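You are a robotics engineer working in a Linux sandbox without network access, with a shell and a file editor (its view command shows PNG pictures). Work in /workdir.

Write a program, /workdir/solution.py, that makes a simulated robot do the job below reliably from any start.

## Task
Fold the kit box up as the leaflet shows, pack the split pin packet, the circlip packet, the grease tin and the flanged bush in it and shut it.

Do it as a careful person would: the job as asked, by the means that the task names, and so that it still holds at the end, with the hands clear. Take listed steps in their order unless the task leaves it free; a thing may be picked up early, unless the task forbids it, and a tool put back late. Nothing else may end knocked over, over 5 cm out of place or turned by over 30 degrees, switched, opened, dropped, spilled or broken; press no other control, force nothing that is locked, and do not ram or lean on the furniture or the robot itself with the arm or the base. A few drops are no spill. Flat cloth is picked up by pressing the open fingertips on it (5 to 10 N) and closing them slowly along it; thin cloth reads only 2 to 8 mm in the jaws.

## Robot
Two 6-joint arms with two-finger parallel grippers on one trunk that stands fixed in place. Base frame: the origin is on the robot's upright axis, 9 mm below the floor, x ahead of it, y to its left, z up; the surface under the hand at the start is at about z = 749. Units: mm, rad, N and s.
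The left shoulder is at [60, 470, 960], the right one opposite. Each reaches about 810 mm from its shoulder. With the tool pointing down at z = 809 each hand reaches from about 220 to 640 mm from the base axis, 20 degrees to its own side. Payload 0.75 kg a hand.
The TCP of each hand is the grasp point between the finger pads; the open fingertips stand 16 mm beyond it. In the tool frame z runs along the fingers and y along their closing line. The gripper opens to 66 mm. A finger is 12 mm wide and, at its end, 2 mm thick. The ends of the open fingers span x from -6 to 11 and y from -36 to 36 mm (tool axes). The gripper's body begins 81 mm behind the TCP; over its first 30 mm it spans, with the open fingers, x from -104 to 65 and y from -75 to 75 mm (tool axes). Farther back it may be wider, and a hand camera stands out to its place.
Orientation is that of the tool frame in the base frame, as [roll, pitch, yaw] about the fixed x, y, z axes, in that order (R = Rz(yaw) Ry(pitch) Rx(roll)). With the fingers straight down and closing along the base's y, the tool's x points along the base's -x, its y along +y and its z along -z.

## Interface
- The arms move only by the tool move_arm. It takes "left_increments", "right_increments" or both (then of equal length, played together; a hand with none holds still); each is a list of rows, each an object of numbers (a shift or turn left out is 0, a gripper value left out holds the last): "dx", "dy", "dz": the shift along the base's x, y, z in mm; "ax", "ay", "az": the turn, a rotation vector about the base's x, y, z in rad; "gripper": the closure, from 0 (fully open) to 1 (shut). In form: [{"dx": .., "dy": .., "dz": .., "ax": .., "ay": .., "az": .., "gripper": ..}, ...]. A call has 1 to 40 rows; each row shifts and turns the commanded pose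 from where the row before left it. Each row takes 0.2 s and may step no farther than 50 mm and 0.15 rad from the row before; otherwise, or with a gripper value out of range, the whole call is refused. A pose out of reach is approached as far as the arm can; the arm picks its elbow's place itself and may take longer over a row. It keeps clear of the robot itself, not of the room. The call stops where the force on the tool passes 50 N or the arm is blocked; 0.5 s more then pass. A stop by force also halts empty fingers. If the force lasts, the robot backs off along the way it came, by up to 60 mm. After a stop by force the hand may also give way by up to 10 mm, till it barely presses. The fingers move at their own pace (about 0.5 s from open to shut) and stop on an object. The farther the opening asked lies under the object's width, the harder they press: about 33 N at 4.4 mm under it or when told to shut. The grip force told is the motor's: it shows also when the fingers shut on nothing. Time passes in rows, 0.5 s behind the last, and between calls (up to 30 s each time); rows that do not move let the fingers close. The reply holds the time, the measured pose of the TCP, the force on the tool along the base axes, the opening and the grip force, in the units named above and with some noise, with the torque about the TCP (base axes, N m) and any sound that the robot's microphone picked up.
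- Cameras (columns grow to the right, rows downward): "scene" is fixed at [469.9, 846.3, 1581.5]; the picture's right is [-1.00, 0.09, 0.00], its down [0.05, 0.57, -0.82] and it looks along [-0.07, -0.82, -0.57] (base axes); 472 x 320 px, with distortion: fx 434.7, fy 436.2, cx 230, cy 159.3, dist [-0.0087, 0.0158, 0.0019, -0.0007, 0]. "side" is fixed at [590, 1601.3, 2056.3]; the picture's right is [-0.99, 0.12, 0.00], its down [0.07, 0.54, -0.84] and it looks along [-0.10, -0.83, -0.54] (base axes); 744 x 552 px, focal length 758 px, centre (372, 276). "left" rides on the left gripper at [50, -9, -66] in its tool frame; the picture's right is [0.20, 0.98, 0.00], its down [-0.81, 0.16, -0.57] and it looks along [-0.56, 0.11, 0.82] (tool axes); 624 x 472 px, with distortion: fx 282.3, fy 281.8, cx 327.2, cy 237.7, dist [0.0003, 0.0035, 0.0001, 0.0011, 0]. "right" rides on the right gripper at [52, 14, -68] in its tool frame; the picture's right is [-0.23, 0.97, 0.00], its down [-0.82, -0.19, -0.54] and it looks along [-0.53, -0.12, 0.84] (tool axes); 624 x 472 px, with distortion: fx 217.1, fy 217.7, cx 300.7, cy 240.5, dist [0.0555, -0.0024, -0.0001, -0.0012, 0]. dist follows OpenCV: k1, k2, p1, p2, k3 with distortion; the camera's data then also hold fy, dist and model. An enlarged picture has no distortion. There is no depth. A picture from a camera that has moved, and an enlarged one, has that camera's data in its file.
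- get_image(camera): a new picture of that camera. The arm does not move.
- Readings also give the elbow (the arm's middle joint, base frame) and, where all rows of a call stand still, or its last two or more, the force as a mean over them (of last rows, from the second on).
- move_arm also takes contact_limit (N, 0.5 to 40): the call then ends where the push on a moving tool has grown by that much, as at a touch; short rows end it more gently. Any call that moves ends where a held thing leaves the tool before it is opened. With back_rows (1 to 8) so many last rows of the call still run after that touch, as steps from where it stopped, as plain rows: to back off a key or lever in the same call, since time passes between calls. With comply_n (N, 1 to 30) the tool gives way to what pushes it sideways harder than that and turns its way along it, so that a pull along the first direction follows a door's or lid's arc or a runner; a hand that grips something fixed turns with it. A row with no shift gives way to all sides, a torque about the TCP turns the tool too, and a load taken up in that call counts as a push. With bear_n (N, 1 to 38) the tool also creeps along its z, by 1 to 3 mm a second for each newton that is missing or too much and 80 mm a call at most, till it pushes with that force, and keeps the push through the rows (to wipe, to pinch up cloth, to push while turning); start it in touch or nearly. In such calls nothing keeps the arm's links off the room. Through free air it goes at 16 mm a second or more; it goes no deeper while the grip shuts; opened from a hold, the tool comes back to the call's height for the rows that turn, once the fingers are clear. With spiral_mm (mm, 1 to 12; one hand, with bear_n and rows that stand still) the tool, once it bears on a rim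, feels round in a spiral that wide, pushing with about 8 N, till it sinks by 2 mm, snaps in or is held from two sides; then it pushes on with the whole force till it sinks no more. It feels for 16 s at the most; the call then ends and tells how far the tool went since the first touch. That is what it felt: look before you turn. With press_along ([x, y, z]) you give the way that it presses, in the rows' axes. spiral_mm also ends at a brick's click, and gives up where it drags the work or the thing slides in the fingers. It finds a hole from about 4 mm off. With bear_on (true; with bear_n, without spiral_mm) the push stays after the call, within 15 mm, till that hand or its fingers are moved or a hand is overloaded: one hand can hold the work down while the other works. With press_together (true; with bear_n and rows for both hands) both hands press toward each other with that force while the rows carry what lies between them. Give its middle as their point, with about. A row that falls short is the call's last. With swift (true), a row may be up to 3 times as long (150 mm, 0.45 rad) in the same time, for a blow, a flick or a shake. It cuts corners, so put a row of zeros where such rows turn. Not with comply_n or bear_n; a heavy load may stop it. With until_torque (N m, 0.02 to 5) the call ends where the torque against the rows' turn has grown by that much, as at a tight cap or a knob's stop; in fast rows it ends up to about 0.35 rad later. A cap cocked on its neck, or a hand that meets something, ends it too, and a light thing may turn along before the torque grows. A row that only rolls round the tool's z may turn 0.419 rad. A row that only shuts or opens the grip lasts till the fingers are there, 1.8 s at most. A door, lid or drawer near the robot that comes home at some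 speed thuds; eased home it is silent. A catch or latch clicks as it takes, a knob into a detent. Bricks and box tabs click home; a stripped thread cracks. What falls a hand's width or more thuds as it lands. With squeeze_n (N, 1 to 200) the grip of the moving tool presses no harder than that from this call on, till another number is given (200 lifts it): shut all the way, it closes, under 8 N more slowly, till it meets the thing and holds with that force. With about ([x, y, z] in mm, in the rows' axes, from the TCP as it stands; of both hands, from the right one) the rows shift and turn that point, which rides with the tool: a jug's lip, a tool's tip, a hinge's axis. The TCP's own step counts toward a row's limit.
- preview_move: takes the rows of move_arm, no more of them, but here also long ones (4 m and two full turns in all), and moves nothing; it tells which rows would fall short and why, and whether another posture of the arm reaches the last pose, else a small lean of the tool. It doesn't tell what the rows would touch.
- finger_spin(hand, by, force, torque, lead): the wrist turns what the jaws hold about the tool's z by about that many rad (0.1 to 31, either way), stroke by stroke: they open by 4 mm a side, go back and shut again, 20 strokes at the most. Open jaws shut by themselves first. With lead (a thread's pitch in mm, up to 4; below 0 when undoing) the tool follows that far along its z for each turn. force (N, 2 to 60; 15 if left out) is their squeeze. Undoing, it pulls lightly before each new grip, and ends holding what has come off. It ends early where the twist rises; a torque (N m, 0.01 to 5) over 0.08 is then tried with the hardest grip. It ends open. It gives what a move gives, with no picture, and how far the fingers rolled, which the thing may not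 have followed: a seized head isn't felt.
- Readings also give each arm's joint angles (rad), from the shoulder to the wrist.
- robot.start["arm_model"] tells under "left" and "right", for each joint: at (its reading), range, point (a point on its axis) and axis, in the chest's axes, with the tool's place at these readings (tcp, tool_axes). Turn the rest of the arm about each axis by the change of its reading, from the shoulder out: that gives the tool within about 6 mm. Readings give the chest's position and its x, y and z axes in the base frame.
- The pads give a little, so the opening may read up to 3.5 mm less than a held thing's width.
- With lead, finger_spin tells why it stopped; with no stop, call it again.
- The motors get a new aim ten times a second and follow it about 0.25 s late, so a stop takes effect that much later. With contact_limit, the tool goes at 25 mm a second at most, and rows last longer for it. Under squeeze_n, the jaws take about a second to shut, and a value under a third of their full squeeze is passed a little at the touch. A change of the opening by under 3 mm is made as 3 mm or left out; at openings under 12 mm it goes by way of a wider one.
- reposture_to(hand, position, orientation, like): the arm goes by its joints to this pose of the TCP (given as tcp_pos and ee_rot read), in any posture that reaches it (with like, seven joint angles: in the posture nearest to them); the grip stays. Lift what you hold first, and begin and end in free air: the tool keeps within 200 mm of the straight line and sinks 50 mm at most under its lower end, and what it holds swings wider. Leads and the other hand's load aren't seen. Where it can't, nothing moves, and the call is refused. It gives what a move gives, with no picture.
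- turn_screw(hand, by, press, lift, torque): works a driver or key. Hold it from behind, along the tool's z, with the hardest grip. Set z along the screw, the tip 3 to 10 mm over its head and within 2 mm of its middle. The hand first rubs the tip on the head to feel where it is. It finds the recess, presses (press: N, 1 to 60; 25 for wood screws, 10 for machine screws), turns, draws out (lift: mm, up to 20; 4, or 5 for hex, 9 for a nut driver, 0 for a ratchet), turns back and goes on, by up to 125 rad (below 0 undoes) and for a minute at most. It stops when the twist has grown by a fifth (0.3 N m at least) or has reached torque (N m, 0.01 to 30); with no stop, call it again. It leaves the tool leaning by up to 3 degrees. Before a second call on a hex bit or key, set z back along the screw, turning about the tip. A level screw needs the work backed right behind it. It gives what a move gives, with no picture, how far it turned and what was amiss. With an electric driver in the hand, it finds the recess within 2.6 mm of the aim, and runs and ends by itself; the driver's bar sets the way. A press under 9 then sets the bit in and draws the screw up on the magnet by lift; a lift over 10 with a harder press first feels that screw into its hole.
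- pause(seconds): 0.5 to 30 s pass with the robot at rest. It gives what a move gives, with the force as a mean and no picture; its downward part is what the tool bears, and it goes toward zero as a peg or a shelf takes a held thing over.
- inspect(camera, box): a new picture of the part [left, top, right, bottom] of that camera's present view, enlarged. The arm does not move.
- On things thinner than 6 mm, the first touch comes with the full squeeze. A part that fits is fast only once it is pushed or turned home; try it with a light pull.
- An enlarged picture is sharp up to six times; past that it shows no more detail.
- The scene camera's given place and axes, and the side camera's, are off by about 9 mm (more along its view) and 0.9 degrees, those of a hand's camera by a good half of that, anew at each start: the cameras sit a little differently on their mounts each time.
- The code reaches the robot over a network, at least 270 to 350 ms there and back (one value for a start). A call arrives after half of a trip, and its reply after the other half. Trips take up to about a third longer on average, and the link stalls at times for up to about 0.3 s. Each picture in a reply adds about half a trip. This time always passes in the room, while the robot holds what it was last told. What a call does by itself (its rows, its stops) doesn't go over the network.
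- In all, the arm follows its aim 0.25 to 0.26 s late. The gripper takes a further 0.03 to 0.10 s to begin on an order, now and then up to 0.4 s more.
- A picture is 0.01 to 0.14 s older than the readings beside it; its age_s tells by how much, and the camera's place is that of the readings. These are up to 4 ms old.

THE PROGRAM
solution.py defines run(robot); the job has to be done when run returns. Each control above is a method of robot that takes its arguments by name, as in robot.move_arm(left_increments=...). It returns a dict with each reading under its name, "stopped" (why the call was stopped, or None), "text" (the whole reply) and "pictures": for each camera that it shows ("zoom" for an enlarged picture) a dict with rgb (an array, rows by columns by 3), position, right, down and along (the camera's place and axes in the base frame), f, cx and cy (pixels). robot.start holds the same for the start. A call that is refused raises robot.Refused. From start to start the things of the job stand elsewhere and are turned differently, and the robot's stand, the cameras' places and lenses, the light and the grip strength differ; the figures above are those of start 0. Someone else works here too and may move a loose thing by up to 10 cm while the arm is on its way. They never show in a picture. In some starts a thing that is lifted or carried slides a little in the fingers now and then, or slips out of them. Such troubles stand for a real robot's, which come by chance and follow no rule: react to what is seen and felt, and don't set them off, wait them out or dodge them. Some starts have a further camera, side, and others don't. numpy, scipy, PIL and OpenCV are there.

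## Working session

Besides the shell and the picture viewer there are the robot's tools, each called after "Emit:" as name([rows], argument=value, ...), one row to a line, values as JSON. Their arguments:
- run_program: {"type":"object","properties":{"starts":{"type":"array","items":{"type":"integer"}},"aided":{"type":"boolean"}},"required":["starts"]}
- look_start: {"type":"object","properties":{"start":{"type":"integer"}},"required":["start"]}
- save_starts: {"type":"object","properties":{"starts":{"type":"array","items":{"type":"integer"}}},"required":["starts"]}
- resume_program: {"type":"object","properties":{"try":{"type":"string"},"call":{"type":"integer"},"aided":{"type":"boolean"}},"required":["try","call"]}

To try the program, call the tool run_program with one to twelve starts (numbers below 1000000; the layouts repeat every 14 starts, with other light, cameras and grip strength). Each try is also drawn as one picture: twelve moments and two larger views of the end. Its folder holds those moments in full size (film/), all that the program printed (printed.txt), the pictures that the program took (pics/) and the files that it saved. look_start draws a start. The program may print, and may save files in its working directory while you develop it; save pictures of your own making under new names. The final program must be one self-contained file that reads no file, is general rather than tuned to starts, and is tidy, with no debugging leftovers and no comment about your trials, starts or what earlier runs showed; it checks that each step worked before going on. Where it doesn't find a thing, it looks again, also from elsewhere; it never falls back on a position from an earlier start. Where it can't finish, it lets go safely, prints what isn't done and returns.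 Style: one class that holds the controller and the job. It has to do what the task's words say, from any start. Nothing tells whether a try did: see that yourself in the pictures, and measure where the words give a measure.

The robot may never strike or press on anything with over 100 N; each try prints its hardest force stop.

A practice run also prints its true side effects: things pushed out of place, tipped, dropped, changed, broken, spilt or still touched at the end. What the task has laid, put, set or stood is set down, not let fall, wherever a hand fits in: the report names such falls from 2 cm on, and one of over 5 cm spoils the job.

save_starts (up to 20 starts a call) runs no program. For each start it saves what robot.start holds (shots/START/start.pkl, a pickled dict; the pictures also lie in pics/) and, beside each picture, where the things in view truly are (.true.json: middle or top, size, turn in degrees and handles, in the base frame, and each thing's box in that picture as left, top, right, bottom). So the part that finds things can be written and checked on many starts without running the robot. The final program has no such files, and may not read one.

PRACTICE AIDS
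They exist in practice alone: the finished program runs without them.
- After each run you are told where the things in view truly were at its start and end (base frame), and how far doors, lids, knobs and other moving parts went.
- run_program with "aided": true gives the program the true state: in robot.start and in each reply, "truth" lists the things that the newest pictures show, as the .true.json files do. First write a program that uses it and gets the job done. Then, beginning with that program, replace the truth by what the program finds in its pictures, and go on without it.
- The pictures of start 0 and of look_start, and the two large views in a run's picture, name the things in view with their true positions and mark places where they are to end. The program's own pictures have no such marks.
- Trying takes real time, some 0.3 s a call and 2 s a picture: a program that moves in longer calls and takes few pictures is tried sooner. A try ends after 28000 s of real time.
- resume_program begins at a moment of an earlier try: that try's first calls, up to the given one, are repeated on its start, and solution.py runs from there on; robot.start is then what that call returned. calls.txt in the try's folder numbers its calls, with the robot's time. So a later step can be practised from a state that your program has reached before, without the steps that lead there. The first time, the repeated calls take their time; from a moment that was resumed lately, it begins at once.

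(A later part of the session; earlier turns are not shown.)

```bash
cd /workdir; sed -n 1,430p dev/job.py
```

```text
from see import *

RIGHT, LEFT = 'right', 'left'
FRONT = ('front', 'top', 'inner')
NOTHING = np.zeros((0, 3))
HOOK = 44
LOCKED = {'front': 90, 'top': 86, 'inner': 94, ('side', 1): 89, ('side', -1): 89, ('front ear', 1): 90, ('front ear', -1): 90}
PINCHED = {'front': 90, 'top': 68, 'inner': 111, ('front ear', 1): 90, ('front ear', -1): 90}
SLOTS = (0, 32), (0, -23), (-54, 5), (54, 5)


def ray(angle):
    return np.array([np.cos(rad(angle)), 0, np.sin(rad(angle))])


def held(point, lean=0, flip=1, slant=0):
    """Fingertips at a point, closing along x, leaning toward x and slanting toward y (degrees)."""
    return pose(ry(rad(lean)) @ rx(rad(-slant)) @ np.c_[flip * EY, flip * EX, -EZ], point)


def raised(tip, height):
    return pose(place=(0, 0, height)) @ tip


def backed(tip, way):
    return tip @ pose(place=(0, 0, -way))


def ranked(*choices):
    """All combinations of the choices, each a dict of value and cost, the cheapest first."""
    return sorted(((sum(c[v] for c, v in zip(choices, values)), values) for values in itertools.product(*choices)),
                  key=lambda entry: entry[0])


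def costs(values, rate=0, best=0):
    return {value: rate * abs(value - best) if rate else 0 for value in values}


FLIPS = costs((1, -1))


class Job(See):
    things = np.zeros((0, 3))
    spare, attempt, squared = 18, 0, ()

    def crease(self, name, along=0, fold=None):
        """A frame on a crease: x runs out over the flat panel, z stands on its parent's inner face."""
        parent, point, axis, _ = PANELS[name]
        out = np.cross(EZ, axis)
        return (self.box @ self.frames({**self.fold, **(fold or {})})[parent]
                @ pose(np.c_[out, -axis, EZ], np.r_[point, CARD / 2] + along * np.abs(axis)))

    def pointing(self, hand, place, lean, swivel, roll):
        """The tool's axes when it leans toward its own shoulder, or `swivel` degrees off that way."""
        bearing = np.arctan2(*(self.shoulder[hand] - place)[1::-1]) + rad(swivel)
        return rz(bearing) @ ry(rad(lean)) @ rz(rad(roll - swivel)) @ rx(np.pi)

    # ------------------------------------------------------------------ room

    def arm_cloud(self, hand, q=None, width=None):
        _, points, tool = self.chain(hand, (self.goal[hand] if q is None else q) + self.zero[hand])
        finger = FINGER + (self.width[hand] if width is None else width) / 2 * EY
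        return np.concatenate([put(tool, np.r_[SHELL, finger, finger * [1, -1, 1]]),
                               *(spot + BALL for spot in np.linspace(points[2], points[3], 8))])

    def card_cloud(self, without=(), fold=None):
        frames = self.frames({**self.fold, **(fold or {})})
        cloud = np.concatenate([
            put(frames[name], lattice([*zip(np.min(panel[3], 0), np.max(panel[3], 0)), (1.5, 1.5)], 12))
            for name, panel in PANELS.items() if name not in without])
        return put(self.box, cloud[cloud[:, 2] > 9])

    def room(self, hand, q, width, rigid, card):
        """What an arm's posture has to spare, in about mm, and what limits it."""
        rooms = dict(limits=60 * min(*(q - LOW), *(HIGH - q)) - 2, wrist=60 * (q[4] - .15))
        if min(rooms.values()) > -1:
            _, points, tool = self.chain(hand, q + self.zero[hand])
            finger = FINGER + width / 2 * EY
            shell = put(tool, np.concatenate([SHELL, finger, finger * [1, -1, 1]]))
            height = shell[:, 2] - self.box[2, 3]
            rooms.update(platform=np.maximum(shell[:, 0] - 185, shell[:, 2] - 845).min(),
                         bench=min(2 * (height[:len(SHELL)].min() - 3), 10 * (height.min() + 4)))
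        rooms = {name: min(value, 4 * value) for name, value in rooms.items()}
        for name, cloud, margin in (('thing', rigid, 8), ('card', card, -3)):
            if len(cloud) and min(rooms.values()) > -4:
                way = unit(points[3] - points[2])
                along = np.clip((cloud - points[2]) @ way, 0, FOREARM)
                gap = norm(cloud - points[2] - along[:, None] * way, axis=1).min() - 34
                local = (cloud - tool[:3, 3]) @ tool[:3, :3]
                local = local[(np.abs(local - (-19, 0, -105)) < (115, 105, 150)).all(1)]
                if len(local):
                    outside = np.maximum(BLOCKS[:, None, :, 0] - local, local - BLOCKS[:, None, :, 1])
                    local[:, 1] = np.abs(local[:, 1]) - width / 2
                    gap = min(gap, (norm(np.maximum(outside, 0), axis=2) + np.minimum(outside.max(2), 0)).min(),
                              (local @ FINGER_FACES[:, :3].T + FINGER_FACES[:, 3]).max(1).min())
                rooms[name] = gap - margin
        return min((value, name) for name, value in rooms.items())

    def mind_platform(self, folds):
        """The card's points on its way through these folds, which must stay clear of the robot's platform."""
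        sweep = np.concatenate([self.card_cloud(fold=fold) for fold in folds])
        gap = sweep[:, 0].min() - PLATFORM[:, 0].max() + 6
        if gap < -4:
            raise RuntimeError('the card would meet the platform')
        self.spare = min(self.spare, gap)
        return sweep

    def check_grip(self, hand, low, high):
        if not self.dry and not low < self.now[hand + '_gripper_width'] < high:
            raise RuntimeError(f'the {hand} hand has no hold')

    def postures(self, hand, tips, q=None):
        for tip in tips:
            q = self.joints_for(hand, tip, q)
            yield q

    def choose(self, hand, path, options, width=OPEN, rigid=None, card=(), need=-4):
        """The option whose path has the most room for its cost; `rigid` may hold a cloud for each of its poses."""
        rigid = self.arm_cloud(OTHER[hand]) if rigid is None else rigid
        clouds = [np.r_[self.things, cloud] for cloud in (rigid if isinstance(rigid, list) else [rigid])]
        if self.attempt:
            extras = np.random.default_rng(self.attempt).uniform(0, 2, len(options))
            options = sorted(((cost + extra, option) for (cost, option), extra in zip(options, extras)), key=lambda entry: entry[0])
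        best, found = -np.inf, None
        why = {}  # dev
        for cost, option in options:
            least = (18, '')
            if least[0] - cost <= best:
                break
            for q, cloud in zip(self.postures(hand, path(*option)), itertools.cycle(clouds)):
                least = min(least, self.room(hand, q, width, cloud, card))
                if least[0] <= max(best + cost, need):
                    why[least[1]] = why.get(least[1], 0) + 1  # dev
                    break
            else:
                best, found, tightest = least[0] - cost, option, least
        if found is None:
            self.note(why)
            raise RuntimeError(f'the {hand} hand has no room')
        self.note('choose', hand[0], found, tightest[1], round(tightest[0]))
        self.spare = min(self.spare, tightest[0])
        return found

    def reach(self, hand, tip, width, height=40):
        """Goes up, across and down to a fingertip pose, clear of everything."""
        rigid, card = np.r_[self.things, self.arm_cloud(OTHER[hand])], self.card_cloud()
        here, last = self.wanted(hand), self.joints_for(hand, tip, None)
        best, tips, rigid = -np.inf, None, np.r_[rigid, card]
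        for cost, (level, detour) in ranked(costs((70, 100, 140, 190, 250), .017), costs((0, .5, 1), 4)):
            if 12 - cost <= best:
                break
            level += self.box[2, 3]
            up, over = raised(here, max(level - here[2, 3], 0)), raised(tip, max(level - tip[2, 3], height))
            a, b = self.joints_for(hand, up, self.goal[hand]), self.joints_for(hand, over, last)
            shares = np.linspace(0, 1, 13)[:, None]
            across = a + shares * (b - a) + 4 * detour * shares * (1 - shares) * (self.rest[hand] - (a + b) / 2)
            least = min(12, *(self.room(hand, q, OPEN, rigid, ())[0] for q in across))
            if least > -5 and least - cost > best:
                best, tips = least - cost, [up] + [self.tip_at(hand, q) for q in across[1:]]
        if tips is None:
            raise RuntimeError(f'the {hand} hand has no free way')
        self.move(hand, *tips, speed=170, push=(0, 0, 0), width=(self.width[hand], width))
        self.move(hand, tip, speed=70)
        self.settle(hand)

    def away(self, hand):
        self.reach(hand, self.tip_at(hand, self.rest[hand]), self.width[hand], 0)

    def lift(self, hand, height=60):
        self.move(hand, raised(self.wanted(hand), 4), speed=20, push=(0, 0, 0), free=False)
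        self.move(hand, raised(self.wanted(hand), height))

    def swept(self, hand, tips, width):
        return np.concatenate([self.arm_cloud(hand, q, width) for q in self.postures(hand, tips)])

    def stand(self, hand, spots, width, rigid=None, card=None):
        """Where the fingertips can stand on the flat card: open, they stand level; shut, not so flat that they dig in."""
        def path(spot, lean, swivel, roll):
            place = put(self.box, (*spot, CARD))
            axes = self.pointing(hand, place, lean, swivel, roll + swivel)
            tip = pose(axes, place + (5 * abs(axes[2, 0]) + 2 * abs(axes[2, 1])) * EZ)
            return [tip, raised(tip, 35), raised(tip, 70)]
        options = ranked(spots, costs((0, 15, 25, 35, 45, 55), .1), costs(range(-90, 91, 30), .02),
                         costs((0, 180) if width else (-135, -90, -45, 0, 45, 90, 135), .01))
        options = [(cost, way) for cost, way in options if np.tan(rad(way[1])) * abs(np.sin(rad(way[3]))) < .72]
        return path(*self.choose(hand, path, options, width, rigid, self.card_cloud() if card is None else card))[0]

    def press(self, hand, tip, width, force=14):
        self.reach(hand, raised(tip, 6), width)
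        self.move(hand, tip, speed=15, push=(0, 0, -force))
        self.ease(hand)

    def ease(self, hand, most=33):
        if not self.dry and self.now[hand + '_force'][2] > most + 2:
            self.move(hand, push=self.push[hand] * most / self.now[hand + '_force'][2])

    def shift(self, target):
        spots = {(x, y): norm((x, y - 40)) / 20 for x in (-40, 0, 40) for y in (0, 40, 95, 150)}
        tip = self.stand(RIGHT, spots, OPEN)
        end = target @ inv(self.box) @ tip
        self.press(RIGHT, tip, OPEN)
        way = unit(end[:3, 3] - tip[:3, 3])
        self.move(RIGHT, push=4 * way - 14 * EZ)
        self.move(RIGHT, end, speed=30)
        self.tell('dragged', RIGHT)
        self.move(RIGHT, pose(place=(self.tip(RIGHT) - end)[:3, 3] * [1, 1, 0]) @ end, speed=30, push=-14 * EZ)
        self.lift(RIGHT)
        self.look(place=target)

    # ------------------------------------------------------------------ flat panels

    def span(self, name, foot, lean, width, flip, along, slant):
        """One fingertip stands on a panel's parent; the other lies farther out, raised by the lean."""
        low = CARD / 2 + 5 * abs(np.sin(rad(slant))) * np.cos(rad(lean)) + 2 * np.sin(rad(max(lean, 0)))
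        return self.crease(name, along) @ held(np.array([foot, 0, low]) + width / 2 * ray(lean), -lean, flip, slant)

    def catch(self, name, length, foot, way):
        """Stands astride a flat panel and takes its edge off the bench; the inner finger has to bear on the card."""
        lean, squeeze = ((-2.3, 10), (-2.1, 6), (-2.8, 8), (-1.7, 13))[self.attempt % 4]
        downs = [self.span(name, foot, share * lean, length - foot, *way) for share in (1, .74, .48)]
        self.squeeze = 200
        self.reach(RIGHT, raised(downs[0], 5), OPEN)
        for down in downs:
            if self.pressing(RIGHT):
                self.move(RIGHT, raised(down, 6), speed=20, push=(0, 0, 0), free=False)
                self.move(RIGHT, width=OPEN, free=False)
            self.move(RIGHT, down, speed=10, push=-12 * EZ)
            self.tell('down', RIGHT)
            self.move(RIGHT, width=length - foot - 2)
            self.move(RIGHT, push=-np.clip(42 - self.now['right_force'][2], 12, 24) * EZ)
            self.tell('caught', RIGHT)
            if self.dry or self.now['right_grasp_force'] > 1.5:
                break
        self.ease(RIGHT, 30)
        push, self.squeeze = 1.08 * self.push[RIGHT] - 4 * self.crease(name)[:3, 0], squeeze
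        self.move(RIGHT, self.span(name, foot, 2, length - foot, *way), speed=4, push=push, width=length)
        self.tell('raised', RIGHT)
        return push

    def prise(self, name, length, alongs, top=36):
        """Raises a flat panel by its edge: one finger stands on its parent, the other draws the edge in."""
        foot = length - 58

        def path(*way):
            return [self.span(name, foot, lean, 58 + foot * lean / 90, *way) for lean in np.linspace(0, top, 6)]
        way = self.choose(RIGHT, path, ranked(FLIPS, alongs, costs(range(-20, 21, 10), .2)), card=self.card_cloud([name]))
        tips, push, raised_by = path(*way), self.catch(name, length, foot, way), 0
        for self.squeeze, part in ((self.squeeze, tips[1:3]), (min(self.squeeze, 8), tips[3:])):
            self.move(RIGHT, *part, speed=12, push=push, width=length)
            self.tell('prised', RIGHT)
            raised_by += 11.5 * (self.dry or self.now['right_grasp_force'] > 2.5)
        back = [self.span(name, foot, lean, OPEN - 2, *way) for lean in (*np.linspace(top, 20, 4), 0)]
        self.move(RIGHT, push=-8 * EZ)
        self.move(RIGHT, tips[-1], back[0], speed=7, width=(length - foot / 2, OPEN), push=-3 * EZ)
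        self.move(RIGHT, *back[1:-1], speed=30)
        self.move(RIGHT, raised(back[-2], 8), speed=20, push=(0, 0, 0))
        self.move(RIGHT, raised(back[-1], 50))
        self.look({name: raised_by})

    def bend(self, name, length, final, alongs, then=()):
        """Takes a half raised panel by its faces and turns it about its crease."""
        angle = self.fold[name]
        depth = min(17, length * np.sin(rad(angle)) - 3)

        def closing(now, flip, along, slant, lean):
            skew = rad(90 - now - lean)
            width = depth * np.tan(skew) + CARD / np.cos(skew)
            point = length * ray(now) - depth * ray(90 - lean) - (width / 2 - 1) * ray(-lean)
            return self.crease(name, along) @ held(point, lean, flip, slant), width

        def turning(fold, flip, along, slant):
            return self.crease(name, along, fold) @ held((length - depth) * ray(fold[name]), 90 - fold[name], flip, slant)

        def path(*way):
            folds = [{name: now} for now in np.linspace(90 - way[3], final, 7)] + list(then)
            return [closing(angle, *way)[0]] + [turning(fold, *way[:3]) for fold in folds]
        way = self.choose(RIGHT, path, ranked(FLIPS, alongs, costs(range(-30, 31, 10), .2), costs((10, 5, 0), .2, 10)), 20,
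                          card=self.card_cloud([key for key, panel in PANELS.items() if name in (key, panel[0])]))
        tips, widths = zip(*[closing(now, *way) for now in np.linspace(angle, 90 - way[3], 6)])
        self.squeeze = 30
        self.reach(RIGHT, tips[0], min(widths[0] + 20, OPEN))
        self.move(RIGHT, width=0, free=False)
        self.move(RIGHT, *tips[:2], speed=8, free=False)
        self.move(RIGHT, *tips[2:], speed=15, free=False)
        self.tell('pinched', RIGHT)
        self.check_grip(RIGHT, .9, 9)
        self.move(RIGHT, *path(*way)[2:8], speed=20, free=False)
        self.tell('bent', RIGHT)
        return way[:3], length - depth

    def let_back(self, name, way, radius):
        flip, along, slant = way
        tips = [self.crease(name, along) @ held(radius * ray(now), 90 - now, flip, slant) for now in np.linspace(132, 78, 5)]
        self.wait(4)
        self.move(RIGHT, *tips, speed=25, free=False)
        self.move(RIGHT, width=30, free=False)
        self.move(RIGHT, backed(self.wanted(RIGHT), 45))
        self.look({name: 78})

    def overfold(self, name, alongs, foot, stages, seconds):
        """One finger stands on a panel's parent, the other bends the panel so far that it will spring back to square."""
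        widths = [width for _, width in stages]

        def path(*way):
            return [self.span(name, foot, *stage, *way) for stage in stages]
        tips = path(*self.choose(RIGHT, path, ranked(FLIPS, alongs, costs(range(-20, 21, 10), .2)), 20, card=self.card_cloud([name])))
        self.squeeze = 200
        self.press(RIGHT, tips[0], OPEN, 16)
        self.tell('stood', RIGHT)
        self.move(RIGHT, *tips, speed=10, width=widths)
        self.wait(seconds)
        self.tell('flat', RIGHT)
        self.move(RIGHT, *tips[::-1], speed=20, width=widths[::-1], push=-8 * EZ)
        self.lift(RIGHT, 70)

    def fold_side(self, name):
        """Stands a side up; its ears give way outward meanwhile."""
        alongs = costs((-45, -20, 0, 20, 45), .05)
        self.mind_platform([{name: 25}, {name: 138}])
        self.clear(LEFT)
        if self.fold[name] < 15:
            self.prise(name, 49.2, alongs)
        if 15 <= self.fold[name] < 67:
            self.let_back(name, *self.bend(name, 49.2, 138, alongs))
        if self.fold[name] >= 67:
            self.overfold(name, alongs, -40, ((16, OPEN), (29, 55), (35, 43), (36, 32), (35, 24), (26, 21)), 4)
            self.squared = {*self.squared, name}
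            self.look({name: 88, ('front ear', name[1]): -15, ('back ear', name[1]): -15})

    # ------------------------------------------------------------------ one hand holds, one pushes

    def pressing(self, hand):
        return self.push[hand][2] < -5

    def clear(self, hand):
        if self.pressing(hand):
            self.lift(hand)
        if np.abs(self.goal[hand] - self.rest[hand]).max() > .05:
            self.away(hand)

    def pair(self, hand, path, options, width, rigid, card, partner):
        """A way for one hand, and what `partner` chooses for the other beside it."""
        spare, plans = self.spare, []
        while len(plans) < 6 and all(plan[0] < 8 for plan in plans):
            self.spare, way = 18, None
            try:
                way = self.choose(hand, path, options, width, rigid, card)
                other = partner([self.arm_cloud(hand, q, width) for q in self.postures(hand, path(*way))])
                plans.append((self.spare, way, other))
            except RuntimeError:
                plans += [(-np.inf, None, None)] * (2 if way else 6)
            options = [option for option in options if option[1] != way]
        least, way, other = max(plans, key=lambda plan: plan[0])
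        self.spare = min(spare, least)
        if way is None:
            raise RuntimeError('the hands have no room')
        return way, other

    def team_up(self, hand, path, options, width, spots, moving, folds, stance=0, later=NOTHING):
        """Chooses a way for one hand, and sets the other on the card where it is out of that way."""
        holder, card = OTHER[hand], self.card_cloud(moving)
        sweep = self.mind_platform(folds)
        if self.pressing(holder) and self.room(holder, self.goal[holder], stance, (), sweep)[0] > 0:
            with contextlib.suppress(RuntimeError):
                return self.choose(hand, path, options, width, None, card, 5)
        way, stand = self.pair(hand, path, options, width, later, card,
                               lambda clouds: self.stand(holder, spots, stance, np.concatenate(clouds), sweep))
        self.clear(hand)
        if self.pressing(holder):
            self.lift(holder)
        self.press(holder, stand, stance, 25 if stance else 14)
        return way

    def fold_ear(self, name):
        side, start = ('side', name[1]), max(self.fold[name], self.fold[name] / 3)
        folds = [{name: angle, side: np.interp(angle, (0, 90), (min(self.fold[side] + 6, 88), 87))}
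                 for angle in np.linspace(start, 138, 9)]

        def path(flip, radius, slant):
            tips = [self.crease(name, 4 * name[1], fold) @ pose(ry(-rad(fold[name]))) for fold in folds]
            up = np.sign(tips[0][2, 1])
            grip = pose(rz(up * rad(slant)) @ np.c_[flip * up * EX, flip * EZ, -up * EY], radius * EX)
            tips = [tip @ grip for tip in tips]
            return [raised(tips[0], 50)] + tips + [raised(tips[5], 50)]
        corner = self.crease(name)[:3, 3]
        spots = {(x, y): max(0, 220 - norm(put(self.box, (x, y, 0)) - corner)) / 40
                 for x in (-80, -40, 0, 40, 80) for y in (-160, -100, -40, 30)}
        options = ranked(FLIPS, costs((40, 32), .3, 40), costs((0, 10, 20, 30), .12))
        tips = path(*self.team_up(RIGHT, path, options, 20, spots, [name, side], folds[::2]))[1:-1]
        self.squeeze = 30
        self.reach(RIGHT, tips[0], 40 - min(start, 0))
        self.move(RIGHT, width=0, free=False)
        self.check_grip(RIGHT, .9, 9)
        self.move(RIGHT, *tips[1:], speed=35, free=False)
        self.tell('ear', RIGHT)
        self.wait(4)
        self.move(RIGHT, *tips[-2:4:-1], speed=35, free=False)
        self.move(RIGHT, width=30, free=False)
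        self.move(RIGHT, raised(self.wanted(RIGHT), 50))
        self.look({name: 80})

    def follow(self, tip):
        """Takes the box to have slid back or forth as far as the right hand stands off this pose."""
        self.box = self.box @ pose(place=EY * (self.box[:3, 1] @ (self.tip(RIGHT) - tip)[:3, 3]))

    def start_front(self):
        """Creases the front wall's top first: the right hand prises the edge up, the left sweeps it over."""
        points = 49.2 * EX + [(95, 0, 50), (59, 0, 9), (40, 0, 7), (31, 0, 20), (22, 0, 33), 41 * ray(64), 42 * ray(74)]

        def sweep(along, lean, slant, twist):
            return [self.crease('front', along) @ pose(rz(rad(twist)), point) @ held(-15 * ray(-lean), lean, 1, slant) for point in points]

        def hold(*way):
            return [self.span('top', -6, lean, width, *way) for lean, width in ((0, 60), (10, 59.4), (19, 58.8), (21, OPEN), (36, OPEN))]

        def partner(clouds):
            options = ranked(costs((-85, -60), .05, -85), costs((30, 40, 45, 50, 55), .2, 40), costs(range(-40, 21, 10), .1),
                             costs(range(-45, 16, 15), .1))
            return self.choose(LEFT, sweep, options, 30, [np.concatenate(clouds[::2]), *[np.r_[clouds[2], clouds[4]]] * 2, *clouds[4:] * 4], card)
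        card = self.card_cloud(FRONT)
        self.mind_platform([{'top': 25, 'inner': 10}])
        options = ranked(FLIPS, costs((0, 25), .08, 25), costs(range(-10, 21, 10), .15))
        right, left = self.pair(RIGHT, hold, options, OPEN, NOTHING, card, partner)
        self.clear(RIGHT)
        if self.pressing(LEFT):
            self.lift(LEFT)
        self.reach(LEFT, sweep(*left)[0], 30, 0)
        if self.fold['top'] > 15:
            self.press(RIGHT, hold(*right)[4], OPEN, 16)
            self.move(LEFT, sweep(*left)[1], speed=40, free=False)
```

```bash
cd /workdir; sed -n 430,860p dev/job.py
```

```text
            self.move(LEFT, sweep(*left)[1], speed=40, free=False)
        else:
            push = self.catch('top', 54.1, -6, right)
            self.squeeze = min(self.squeeze, 11)
            self.move(RIGHT, *hold(*right)[1:3], speed=15, push=push, width=54)
            self.tell('prised', RIGHT)
            if not self.dry and self.now['right_grasp_force'] < 2.5 and self.fold['top'] + self.fold['inner'] < 10:
                raise RuntimeError('the edge did not come up')
            self.follow(hold(*right)[2])
            self.move(LEFT, *sweep(*left)[1:3], speed=40, free=False)
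            self.tell('under', LEFT, RIGHT)
            self.move(RIGHT, push=push / 2)
            self.move(RIGHT, *hold(*right)[2:4], speed=7, width=(57, OPEN), push=push / 2 * EZ)
            self.move(RIGHT, hold(*right)[4], speed=30)
        self.move(RIGHT, push=-19 * EZ - self.box[:3, 1])
        self.ease(RIGHT, 28)
        self.tell('leaned', LEFT, RIGHT)
        self.follow(hold(*right)[4])
        tips = sweep(*left)
        self.move(LEFT, tips[2], speed=40, free=False)
        self.move(LEFT, *tips[3:], speed=20, push=[6 * self.crease('front')[:3, :3] @ ray(a) for a in (105, 120, 132, 142)])
        self.tell('top', LEFT, RIGHT)
        self.move(LEFT, *tips[-2:2:-1], raised(tips[1], 12), tips[0], speed=40, push=(0, 0, 0), free=False)
        self.move(RIGHT, push=-3 * EZ)
        self.move(RIGHT, hold(*right)[3], speed=30)
        self.lift(RIGHT)
        self.look({'top': 33, 'inner': 2})

    def push_front(self):
        """The left hand's lower fingertip raises the front wall against the sides and bears on it; the right hand holds the floor."""
        front, top, inner = (self.fold[name] for name in FRONT)
        first, last, forces = ((6, 20, 5), (74, 20, 5), (0, 2, 4, 4, 4, 4)) if front < 20 else ((6, 2, 0), (88, 6, 1), (0, 1, 1, 2, 2, 3))
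        stages = np.array([(front, top, inner), *np.linspace(np.add(first, (front, top, inner)), np.add(last, (0, top, inner)), 5),
                           (86, 80, inner + 5)])
        stages[:, 1] = np.minimum(stages[:, 1], np.maximum(167 - inner - stages[:, 0], top))
        points = [49.2 * ray(a) + 7 * ray(b) + (14 if inner < 40 else 3) * ray(c) - 2 * ray(c + 90) for a, b, c in stages.cumsum(1)]
        points.insert(0, points[0] + (36 * ray(14) if front < 20 else max(38 * ray(front + top + inner)[0] + 14, 20) * EX))

        def path(along, first, more, slant, twist):
            leans = np.interp([point[0] for point in points], (-25, 70), (first + more, first))
            tips = [self.crease('front', along) @ pose(rz(rad(twist)), point) @ held(-OPEN / 2 * ray(-lean), lean, 1, slant)
                    for point, lean in zip(points, leans)]
            return [raised(tips[0], 50), *tips]
        options = ranked(costs((-85, -60), .1, -85), costs(range(30, 56, 5), .2, 40), costs((0, 10, 20), .1),
                         costs(range(-30, 21, 10), .1), costs((0, -15, -30), .1))
        options = [option for option in options if sum(option[1][1:3]) <= 60 and sum(option[1][3:]) >= -45]
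        spots = {(x, y): abs(x + 20) / 40 + y / 5 for x in (-50, -20, 20, 50) for y in (10, 25, 40)}
        hook = self.hooking(self.swept(LEFT, path(-85, 45, 10, -10, -30)[-1:], OPEN))
        folds = [dict(zip(FRONT, stage)) for stage in stages[::2]]
        tips = path(*self.team_up(LEFT, path, options, OPEN, spots, FRONT, folds, OPEN, [NOTHING] * len(points) + [self.swept(RIGHT, hook[:6:2], HOOK)]))[1:]
        self.reach(LEFT, tips[0], OPEN)
        self.move(RIGHT, push=self.push[RIGHT] * EZ - 2.5 * self.box[:3, 1])
        pushes = [force * self.crease('front')[:3, :3] @ ray(angle + 135) for force, angle in zip(forces, stages[:, 0])]
        self.move(LEFT, *tips[1:4], speed=25, push=pushes[:3])
        self.tell('front', LEFT, RIGHT)
        self.move(LEFT, *tips[4:], speed=30, push=pushes[3:] + [2 * self.box[:3, 1] - 6 * EZ])
        self.tell('front', LEFT, RIGHT)
        self.move(LEFT, pose(place=-self.box[:3, 1]) @ self.tip(LEFT), speed=10, push=self.box[:3, 1] - 9 * EZ)
        self.tell('front', LEFT, RIGHT)
        if not 42 < (self.tip(LEFT) - self.box)[2, 3] - OPEN / 2 * abs(self.tip(LEFT)[2, 1]) < 72:
            raise RuntimeError('the finger is not on the front wall')
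        self.lift(RIGHT)
        self.look({'front': 89, 'top': (stages[-1, 1] + top + 25) / 2, 'inner': inner + 3})
        self.tell('front', LEFT)
        if self.fold['front'] < 68:
            raise RuntimeError('the front wall is not up')

    def lean_on(self, spots, overhang, skew, rigid=None, least=40):
        """The pose in which the back of the left hand's shut fingers lies on a wall's top edge."""
        def path(spot, lean, swivel, roll):
            place = put(self.box, spot)
            axes = self.pointing(LEFT, place, lean, swivel, roll + swivel)
            ahead = unit(axes[:, 2] * [1, 1, 0])
            tip = pose(axes, place + overhang * ahead + (2 - overhang * np.tan(rad(67.4 - lean))) * EZ)
            return [tip, raised(tip, 40)]
        options = []
        for cost, option in ranked(spots, costs(range(least, 66, 5), .2, 43), costs(range(-60, 61, 10), .05), costs((90, -90))):
            inward = -np.sign(option[0][0]) * EX if abs(option[0][0]) > 95 else EY
            square = unit(path(*option)[0][:2, 2]) @ (self.box[:3, :3] @ inward)[:2]
            if square > np.cos(rad(skew)):
                options.append((cost + 5 * (1 - square), option))
        return path(*self.choose(LEFT, path, sorted(options), 0, rigid))[0]

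    def hooking(self, rigid=None):
        """The right hand's way over the front wall: the inner finger rolls it over, the outer one keeps it upright."""
        stages = ((-26, 82, 8, 56), (-36, 65, 8, 56), (-39, 49, 8, 56), (-41, 45, 6, 40), (-36, 28, -4, 38), (-33, 9.5, -11, 36),
                  (-5, 13, -11, 0), (-7, 12, -1, 0), (-10, 7.5, -11, 0), (-9, 15, 5, 0))

        def path(flip, along, slant, twist):
            return [self.crease('front', along) @ pose(rz(rad(twist))) @ held((x, 0, z) + width / 2 * ray(-lean), lean, flip, slant)
                    for x, z, lean, width in stages]
        options = ranked(FLIPS, costs((40, 55, 70), .1, 55), costs((-10, 0, 10, 20), .2), costs((0, 8, -8), .4))
        options = [option for option in options if option[1][1] + option[1][2] <= 80]
        return path(*self.choose(RIGHT, path, options, HOOK, rigid))

    def hook(self, tips):
        """The right hand rolls the inner wall down; where the ears are in its way, the left lets the front wall back."""
        self.squeeze = 200
        self.reach(RIGHT, self.box @ tips[0], 56, 20)
        for _ in range(4):
            self.move(RIGHT, *self.box @ tips[1:3], speed=20, push=np.outer((4, 6), -EZ))
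            self.tell('hook', RIGHT, LEFT)
            if (self.tip(RIGHT) - self.wanted(RIGHT))[2, 3] < 5:
                break
            self.move(RIGHT, self.box @ tips[0], speed=30, push=(0, 0, 0), free=False)
            self.move(LEFT, pose(place=2 * EZ - 5 * self.box[:3, 1]) @ self.wanted(LEFT), speed=10)
            self.tell('eased', LEFT)
        for force in (2, 4, 6):
            self.move(RIGHT, self.wanted(RIGHT), self.box @ tips[3], speed=10, push=force * self.box[:3, 1] - 8 * EZ, width=(self.width[RIGHT], 40))
            self.tell('hook', RIGHT)
            self.look({'front': 89, 'top': 82, 'inner': 20, ('front ear', 1): 90, ('front ear', -1): 90})
            if (tips[3] - inv(self.box) @ self.tip(RIGHT))[1, 3] < 8:
                break
        else:
            raise RuntimeError('the front wall does not come upright')
        self.move(RIGHT, self.wanted(RIGHT), *self.box @ tips[4:6], speed=15, push=np.outer((8, 8, 3), -EZ) + self.box[:3, 1], width=(40, 36, 36))
        self.tell('hook', RIGHT)
        self.move(LEFT, raised(self.tip(LEFT), 8), speed=8, push=(0, 0, 0), free=False)
        self.move(LEFT, backed(raised(self.wanted(LEFT), 10), 50))

    def pinch(self, tips, anew):
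        """Shuts the right hand on the doubled wall; tabs that stick on the floor are eased by a low grip and a lift."""
        shut, upright, low, high = self.box @ tips
        self.squeeze = 200
        for count in range(7):
            if count or anew:
                self.move(RIGHT, low, speed=20, push=-2 * EZ, width=self.now['right_gripper_width'] + 7)
                self.tell('low', RIGHT)
                self.move(RIGHT, width=0)
                self.tell('low', RIGHT)
                self.move(RIGHT, high, speed=12, push=(0, 0, 0), free=False)
                self.tell('high', RIGHT)
            else:
                self.move(RIGHT, shut, speed=20, width=0, push=-EZ)
                self.tell('hook', RIGHT)
            self.move(RIGHT, upright, speed=20, push=-EZ)
            self.tell('hook', RIGHT)
            if self.dry or self.now['right_gripper_width'] < 10:
                break
        self.check_grip(RIGHT, 7, 18)
        across = tips[1]
        twist = pose(place=across[:3, 3]) @ pose(rz(-np.arctan(across[0, 1] / across[1, 1]))) @ pose(place=-across[:3, 3])
        self.look(PINCHED, self.box @ twist)

    def press_ridge(self, planned):
        """The left hand presses the pinched wall's tabs home; for want of room the right draws the box back first."""
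        for share in (.5, 1, None):
            try:
                tip = self.lean_on({(x, -63.5, 54): abs(x + 55) / 10 for x in (-70, -55)}, 15, 50)
                break
            except RuntimeError:
                if share is None:
                    raise
                target = blend(self.box, planned, share)
                self.move(RIGHT, target @ inv(self.box) @ self.wanted(RIGHT), speed=30)
                self.look(PINCHED, target)
        self.squeeze = 6
        self.move(RIGHT)
        self.press(LEFT, tip, 0, 12)
        for force in (20, 26, 32):
            self.tell('ridge', LEFT, RIGHT)
            if not self.clicked:
                self.move(RIGHT, push=(14 - force) * EZ)
                self.move(LEFT, tip, push=-force * EZ)
        self.move(RIGHT, width=14, push=(0, 0, 0), free=False)
        self.move(LEFT, push=-22 * EZ)
        self.tell('ridge', LEFT, RIGHT)

    def fold_front(self):
        planned, standing, self.clicked = self.box, self.fold['front'] > 80, self.dry
        if not standing:
            self.push_front()
        tips = inv(self.box) @ self.hooking()
        if standing:
            self.reach(RIGHT, self.box @ tips[5], 36)
        else:
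            self.hook(tips)
        self.lock(tips[6:], planned, standing)

    def lock(self, tips, planned, anew):
        for count in range(3):
            self.pinch(tips, anew or count)
            self.press_ridge(planned)
            if self.clicked:
                break
            self.lift(LEFT)
        else:
            raise RuntimeError('the tabs did not click')
        self.move(RIGHT, width=30, free=False)
        self.move(RIGHT, backed(self.wanted(RIGHT), 60))
        self.lift(LEFT)
        self.look(LOCKED)
        self.check_lock()

    def check_lock(self):
        if self.clicked and self.fold['front'] > 78:
            self.fold.update(LOCKED)
            self.fast = {*self.fast, *LOCKED}

    def carry(self, target):
        """Slides the box to a new place by one of its walls."""
        def path(name, along, flip, slant):
            angle = self.fold[name]
            grip = inv(self.box) @ self.crease(name, along) @ held(28 * ray(angle) - 3.5 * (name == 'front') * EX, 90 - angle, flip, slant)
            tips = [blend(self.box, target, share) @ grip for share in np.linspace(0, 1, 5)]
            return [raised(tips[0], 50), *tips, raised(tips[-1], 50)]
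        walls = {name: 0 for name in (('side', 1), ('side', -1), 'front') if self.fold[name] > 60} or {('wing', 1): 0}
        options = ranked(walls, costs((0, 30) if ('wing', 1) in walls else (-40, 0, 40), .02), FLIPS, costs(range(-30, 31, 15), .1))
        tips = path(*self.choose(RIGHT, path, options, 30, card=self.card_cloud([*walls, *FRONT, ('front ear', 1), ('front ear', -1)])))
        self.squeeze = 20
        self.reach(RIGHT, tips[1], 36)
        self.move(RIGHT, width=0, free=False)
        self.check_grip(RIGHT, .9, 16)
        self.move(RIGHT, *tips[2:-1], speed=50, free=False)
        self.tell('carried', RIGHT)
        self.move(RIGHT, width=36, free=False)
        self.move(RIGHT, tips[-1])
        self.look(place=target)

    def hold_wall(self):
        if not self.pressing(LEFT):
            self.clear(RIGHT)
            self.press(LEFT, self.lean_on({(-100, y, 50.7): abs(y - 20) / 8 for y in (-20, 0, 20)}, 27, 68), 0, 18)

    def fold_wing(self, name):
        alongs = costs((0, 14, 28), .1, 14)
        self.mind_platform([{name: 25}])
        self.clear(LEFT)
        if self.fold[name] < 17:
            self.prise(name, 40.8, alongs)
        if 17 <= self.fold[name] < 65:
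            self.let_back(name, *self.bend(name, 40.8, 138, alongs))
        if self.fold[name] >= 65:
            self.overfold(name, alongs, -46, ((20, OPEN), (29, 54), (33, 41), (32, 31), (22, 23), (5, 20)), .5)
            self.look({name: 99})

    def raise_back(self):
        alongs = costs((-50, -25, 0, 25, 50), .03)
        self.hold_wall()
        if self.fold['flap'] < 17:
            self.prise('flap', 40.1, alongs)
        if self.fold['flap'] < 17:
            return
        stages = ((0, 0, 60), (12, 8, 48), (30, 12, 44), (50, 12, 42), (68, 12, 42), (85, 14, 42))
        (flip, along, slant), radius = self.bend('flap', 40.1, 98, alongs, [dict(zip(('back', 'lid', 'flap'), stage)) for stage in stages])
        tips = [self.crease('flap', along, {'back': back, 'lid': lid}) @ held(radius * ray(flap) + 3 * EX, 90 - flap, flip, slant)
                for back, lid, flap in stages]
        pulls = [force * self.crease('back')[:3, :3] @ ray(stage[0] + 30) for force, stage in zip((3, 4, 3, 1, 0, 0), stages)]
        for tip, pull in zip(tips, pulls):
            self.move(RIGHT, tip, speed=45, push=pull, free=False)
            self.snap('b', at=(0, 120, 60), r=200)
            self.tell('back', RIGHT)
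        self.wait(3)
        self.move(RIGHT, *tips[-2:2:-1], speed=50, free=False)
        self.move(RIGHT, width=30, free=False)
        self.move(RIGHT, backed(self.wanted(RIGHT), 45))
        self.lift(LEFT)
        self.fast = {*self.fast, ('wing', 1), ('wing', -1)}
        self.look({'back': 38, 'lid': 6, 'flap': 45})

    def lower_lid(self):
        """The right hand brings the lid forward by its top, or from its hinge up if it is creased already."""
        start = np.array([self.fold['back'], self.fold['lid']])
        creased = start[1] > 28
        stages = [*np.linspace(start, (90, 54), 5), (89, 54)] if creased else [*np.linspace(start, (82, 18), 5), (89, 27), (89, 40), (89, 54)]
        sweep = [self.card_cloud(fold={'back': back, 'lid': lid}) for back, lid in stages]
        sweep = [cloud[cloud[:, 2] > self.box[2, 3] + 75] for cloud in sweep]

        def by_top(along, rake, lean, roll):
            tips, hinge = [], self.crease('back', along)
            for back, total in np.cumsum(stages, 1):
                tilt, normal = np.interp(total, (45, 100), (rake, 0)), ray(total - 90)
                point = 133.5 * ray(total) + 15 * ray(-tilt) - 25 * ray(90 - tilt)
                point += max(1.5 + 5 * normal[0] - point @ normal, 0) * normal
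                tips.append(pose(turn(rad(tilt) * hinge[:3, 1]) @ self.pointing(RIGHT, hinge[:3, 3], lean, 0, roll),
                                 put(hinge, 49.2 * ray(back) + point)))
            return [pose(place=25 * hinge[:3, 0]) @ tips[0], *tips]

        def by_wall(lean, swivel, roll):
            hinge = self.crease('back', 70)
            axes = self.pointing(RIGHT, hinge[:3, 3], lean, swivel, roll + swivel)
            tips = [pose(axes, put(hinge, 49.2 * ray(back) + radius * ray(total) + 4 * ray(total - 90)))
                    for (back, total), radius in zip(np.cumsum(stages, 1), [20] * 5 + [100])]
            return [pose(place=25 * hinge[:3, 0]) @ tips[0], *tips]
        guide = self.lean_on({(x, -63, 53): abs(x + 55) / 10 for x in (-65, -55)}, 10, 35, [np.concatenate(sweep[-4:]), NOTHING], 50)
        rigid = self.swept(LEFT, [guide], 0)
        if creased:
            options = ranked(costs((30, 40, 50), .1), costs(range(0, 121, 15)), costs(range(-180, 180, 45), .01))
            tips = by_wall(*self.choose(RIGHT, by_wall, options, 0, [np.r_[rigid, cloud] for cloud in (sweep[0], *sweep[:-1], NOTHING)]))
        else:
            options = ranked(costs((60, 75), .1, 75), costs((30, 20), .4, 30), costs((0, 10, 20), .2, 10), costs(range(-135, 136, 45), .01))
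            tips = by_top(*self.choose(RIGHT, by_top, options, 0, rigid))
        self.reach(RIGHT, tips[0], 0)
        self.press(LEFT, guide, 0, 20 if creased else 14)
        self.move(RIGHT, *tips[1:], speed=40, push=np.outer([3] * 5 + [1] if creased else 1, -self.box[:3, 1]))
        self.tell('lid', RIGHT, LEFT)
        self.move(LEFT, push=(0, 0, 0), free=False)
        self.move(LEFT, raised(self.wanted(LEFT), 10), backed(raised(self.wanted(LEFT), 10), 60), speed=40)
        self.look({'back': 89, 'lid': min(stages[-1][1], 51), 'flap': self.fold['flap'], ('back ear', 1): 90, ('back ear', -1): 90})
        if self.fold['back'] + self.fold['lid'] < 118:
            raise RuntimeError('the lid did not come along')

    def back_up(self, along):
        """Stands the right hand's fingers on the bench, close behind the back wall."""
        def path(flip):
            tip = self.crease('back', along) @ pose(rz(np.pi / 2), (9.5, 0, -1)) @ held((0, 0, 0), 0, flip, -8)
            return [tip, raised(tip, 6), pose(place=16 * self.box[:3, 1] + 6 * EZ) @ tip]
        tips = path(*self.choose(RIGHT, path, ranked(FLIPS)))
        self.reach(RIGHT, tips[2], OPEN)
        self.move(RIGHT, tips[1], speed=20, free=False)
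        self.move(RIGHT, tips[0], speed=15, push=-20 * EZ)
        self.tell('stop', RIGHT, LEFT)
        self.follow(tips[0])
        return tips[2]

    def tuck(self, most=102):
        """The left hand straddles the lid's front crease: one finger bends the flap in, the other bears the lid down."""
        lid, flap = self.fold['back'] + self.fold['lid'] - 90, self.fold['flap']
        stages = (lid, flap - 25, 22), (max(lid + 2, 53), flap + 10, 22), (59, 80, 16), (63, 94, 7), (68, most, 3), (78, most - 2, 2)

        def widths(lean):
            return [min(24 * np.sin(rad(max(flap, 80))) / np.cos(rad(lid - lean)) + slack, 50) for lid, flap, slack in stages]

        def path(along, lean, slant):
            points = [49.2 * EZ + 133.5 * ray(90 + lid) + 22 * ray(90 + lid + flap) for lid, flap, _ in stages]
            return [self.crease('back', along) @ held(point + width / 2 * ray(lean) + 5 * abs(np.sin(rad(slant))) * ray(90 + lean), -lean, -1, slant)
                    for point, width in zip(points, widths(lean))]

        def go(stage, inward, down):
            self.move(LEFT, self.wanted(LEFT), path(*way)[stage], speed=20, width=(self.width[LEFT], widths(way[1])[stage]),
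                      push=inward * self.box[:3, 1] - down * EZ)
            self.tell('tuck', LEFT)
            return (self.tip(LEFT) - self.wanted(LEFT))[2, 3]
        way = self.choose(LEFT, path, ranked(costs((-60, -40), .05), costs(range(30, 56, 5), .2, 35), costs(range(-30, 31, 10), .15)), 40)
        self.squeeze = 200
        self.reach(LEFT, path(*way)[0], widths(way[1])[0], 15)
        go(1, 0, 1.5)
        self.move(RIGHT, pose(place=15 * self.box[:3, 1] + 25 * EZ) @ self.wanted(RIGHT), speed=30, push=(0, 0, 0), free=False)
        behind = self.back_up(way[0])
        for stage, inward, down in ((2, 3, 3), (3, 7, 3.5), (4, 8, 4)):
            go(stage, inward, down)
        for _ in range(4):
            if go(5, 6, 4) < 7:
                break
            go(4, 8, 4)
            self.box = self.box @ pose(place=1.5 * EY)
            go(4, 8, 4)
        else:
            raise RuntimeError('the flap does not go in')
        self.move(LEFT, pose(place=-2 * self.box[:3, 1]) @ self.wanted(LEFT), speed=10, push=-3 * EZ)
        self.tell('eased', LEFT)
        self.move(RIGHT, behind, speed=20, push=(0, 0, 0), free=False)
        self.tell('left', LEFT)
        self.fold.update(back=88, lid=79, flap=95)

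    def press_lid(self):
        """The right hand takes the lid over from the left and presses it level."""
        def path(spot, lean, roll):
            places = [put(self.box, (spot, -35, z)) for z in (85, 75, 53.5)]
            return [pose(self.pointing(RIGHT, place, lean, 0, roll), place) for place in places]
        options = ranked(costs((40, 70), .03), costs((0, 10, 20, 30), .2), costs(range(-135, 136, 45), .01))
        tips = path(*self.choose(RIGHT, path, options, 0))
        self.reach(RIGHT, tips[0], 0)
        self.move(RIGHT, tips[1], speed=15, push=-2 * EZ)
        self.tell('over', RIGHT, LEFT)
        if self.push[LEFT].any():
            self.move(LEFT, raised(self.wanted(LEFT), 3), speed=10, width=self.width[LEFT] + 10, push=(0, 0, 0), free=False)
            self.move(LEFT, backed(self.wanted(LEFT), 70), speed=40)
        self.tell('gone', RIGHT)
        self.move(RIGHT, tips[2], speed=20, push=-3 * EZ)
        self.tell('shut', RIGHT)
        self.move(RIGHT, push=-np.clip(3 + 2 * (self.tip(RIGHT) - tips[2])[2, 3], 3, 12) * EZ)
        self.wait(8)
        self.tell('shut', RIGHT)
        self.lift(RIGHT, 120)
        self.fold.update(back=89, lid=91, flap=86)

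    def shut(self):
        self.clear(LEFT)
        if self.fold['back'] + self.fold['lid'] < 163:
            self.lower_lid()
            self.tuck()
        self.press_lid()
        if not self.dry:
            self.review()

    # ------------------------------------------------------------------ where the box is to lie

    def rehearse(self, action, box):
        """The least room that the hands would have in an action with the box at this place."""
        double = copy.copy(self)
        double.dry, double.spare, double.box, double.fold = True, 18, box, dict(self.fold)
        double.goal, double.width = {hand: self.rest[hand] for hand in HANDS}, dict(self.width)
        double.push = dict.fromkeys(HANDS, np.zeros(3))
        try:
            action(double)
        except RuntimeError:
            return -np.inf
        return double.spare

    def margins(self, boxes, points):
        """For points of the box at several places: their distances from all that bounds the work."""
        spots = np.einsum('nij,kj->nki', boxes[:, :3, :3], points) + boxes[:, None, :3, 3]
        margins = {hand: -norm((spots - self.shoulder[hand])[..., :2], axis=2) for hand in HANDS}
        for name, frame, half in (('tray', self.tray, TRAY[:2] + 4), ('leaflet', self.leaflet @ pose(place=150 * EY), (210, 150))):
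            outside = np.abs(put(inv(frame), spots)[..., :2]) - half
            margins[name] = norm(np.maximum(outside, 0), axis=2) + np.minimum(outside.max(2), 0)
        return dict(margins, platform=spots[..., 0], edge=put(inv(self.edge), spots)[..., 1])

    def shortfall(self, boxes, wishes):
        return norm([np.zeros(len(boxes))] + [np.maximum(limit - self.margins(boxes, np.array([(x, y, 0)]))[kind][:, 0], 0)
                                              for kind, x, y, limit in wishes], axis=0)

    def crowding(self, boxes, gap):
        frames = self.frames(self.fold)
        points = np.concatenate([put(frames[name], np.linspace((*a, 0), (*b, 0), int(norm(np.subtract(a, b)) / 23) + 1, False))
                                 for name, (*_, ring) in PANELS.items() for a, b in zip(ring, ring[1:] + ring[:1])])
        margins = self.margins(boxes, points)
        worst = np.max([(gap - margins['tray']) * (points[:, 2] < 22), gap - margins['leaflet'], -40 - margins['edge'],
                        (170 - margins['platform']) * (points[:, 2] > 15)], axis=(0, 2))
        return np.maximum(worst, 0)

    def best_place(self, steps):
        """Where the box should lie for the first of these steps, and if it can be, for the next ones too."""
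        action, wishes = steps[0][1:3]
        stuck = self.attempt in (2, 4) and not (self.parts or self.packed)
        best = self.rehearse(action, self.box) + 2 - 20 * stuck - self.shortfall(self.box[None], wishes)[0] / 8, self.box
        self.tried = [round(max(best[0], -99))]  # dev
        if best[0] > 6:
            return self.box
        boxes = np.array([pose(rz(rad(yaw)), (x, y, self.box[2, 3])) for x in range(230, 460, 12)
```

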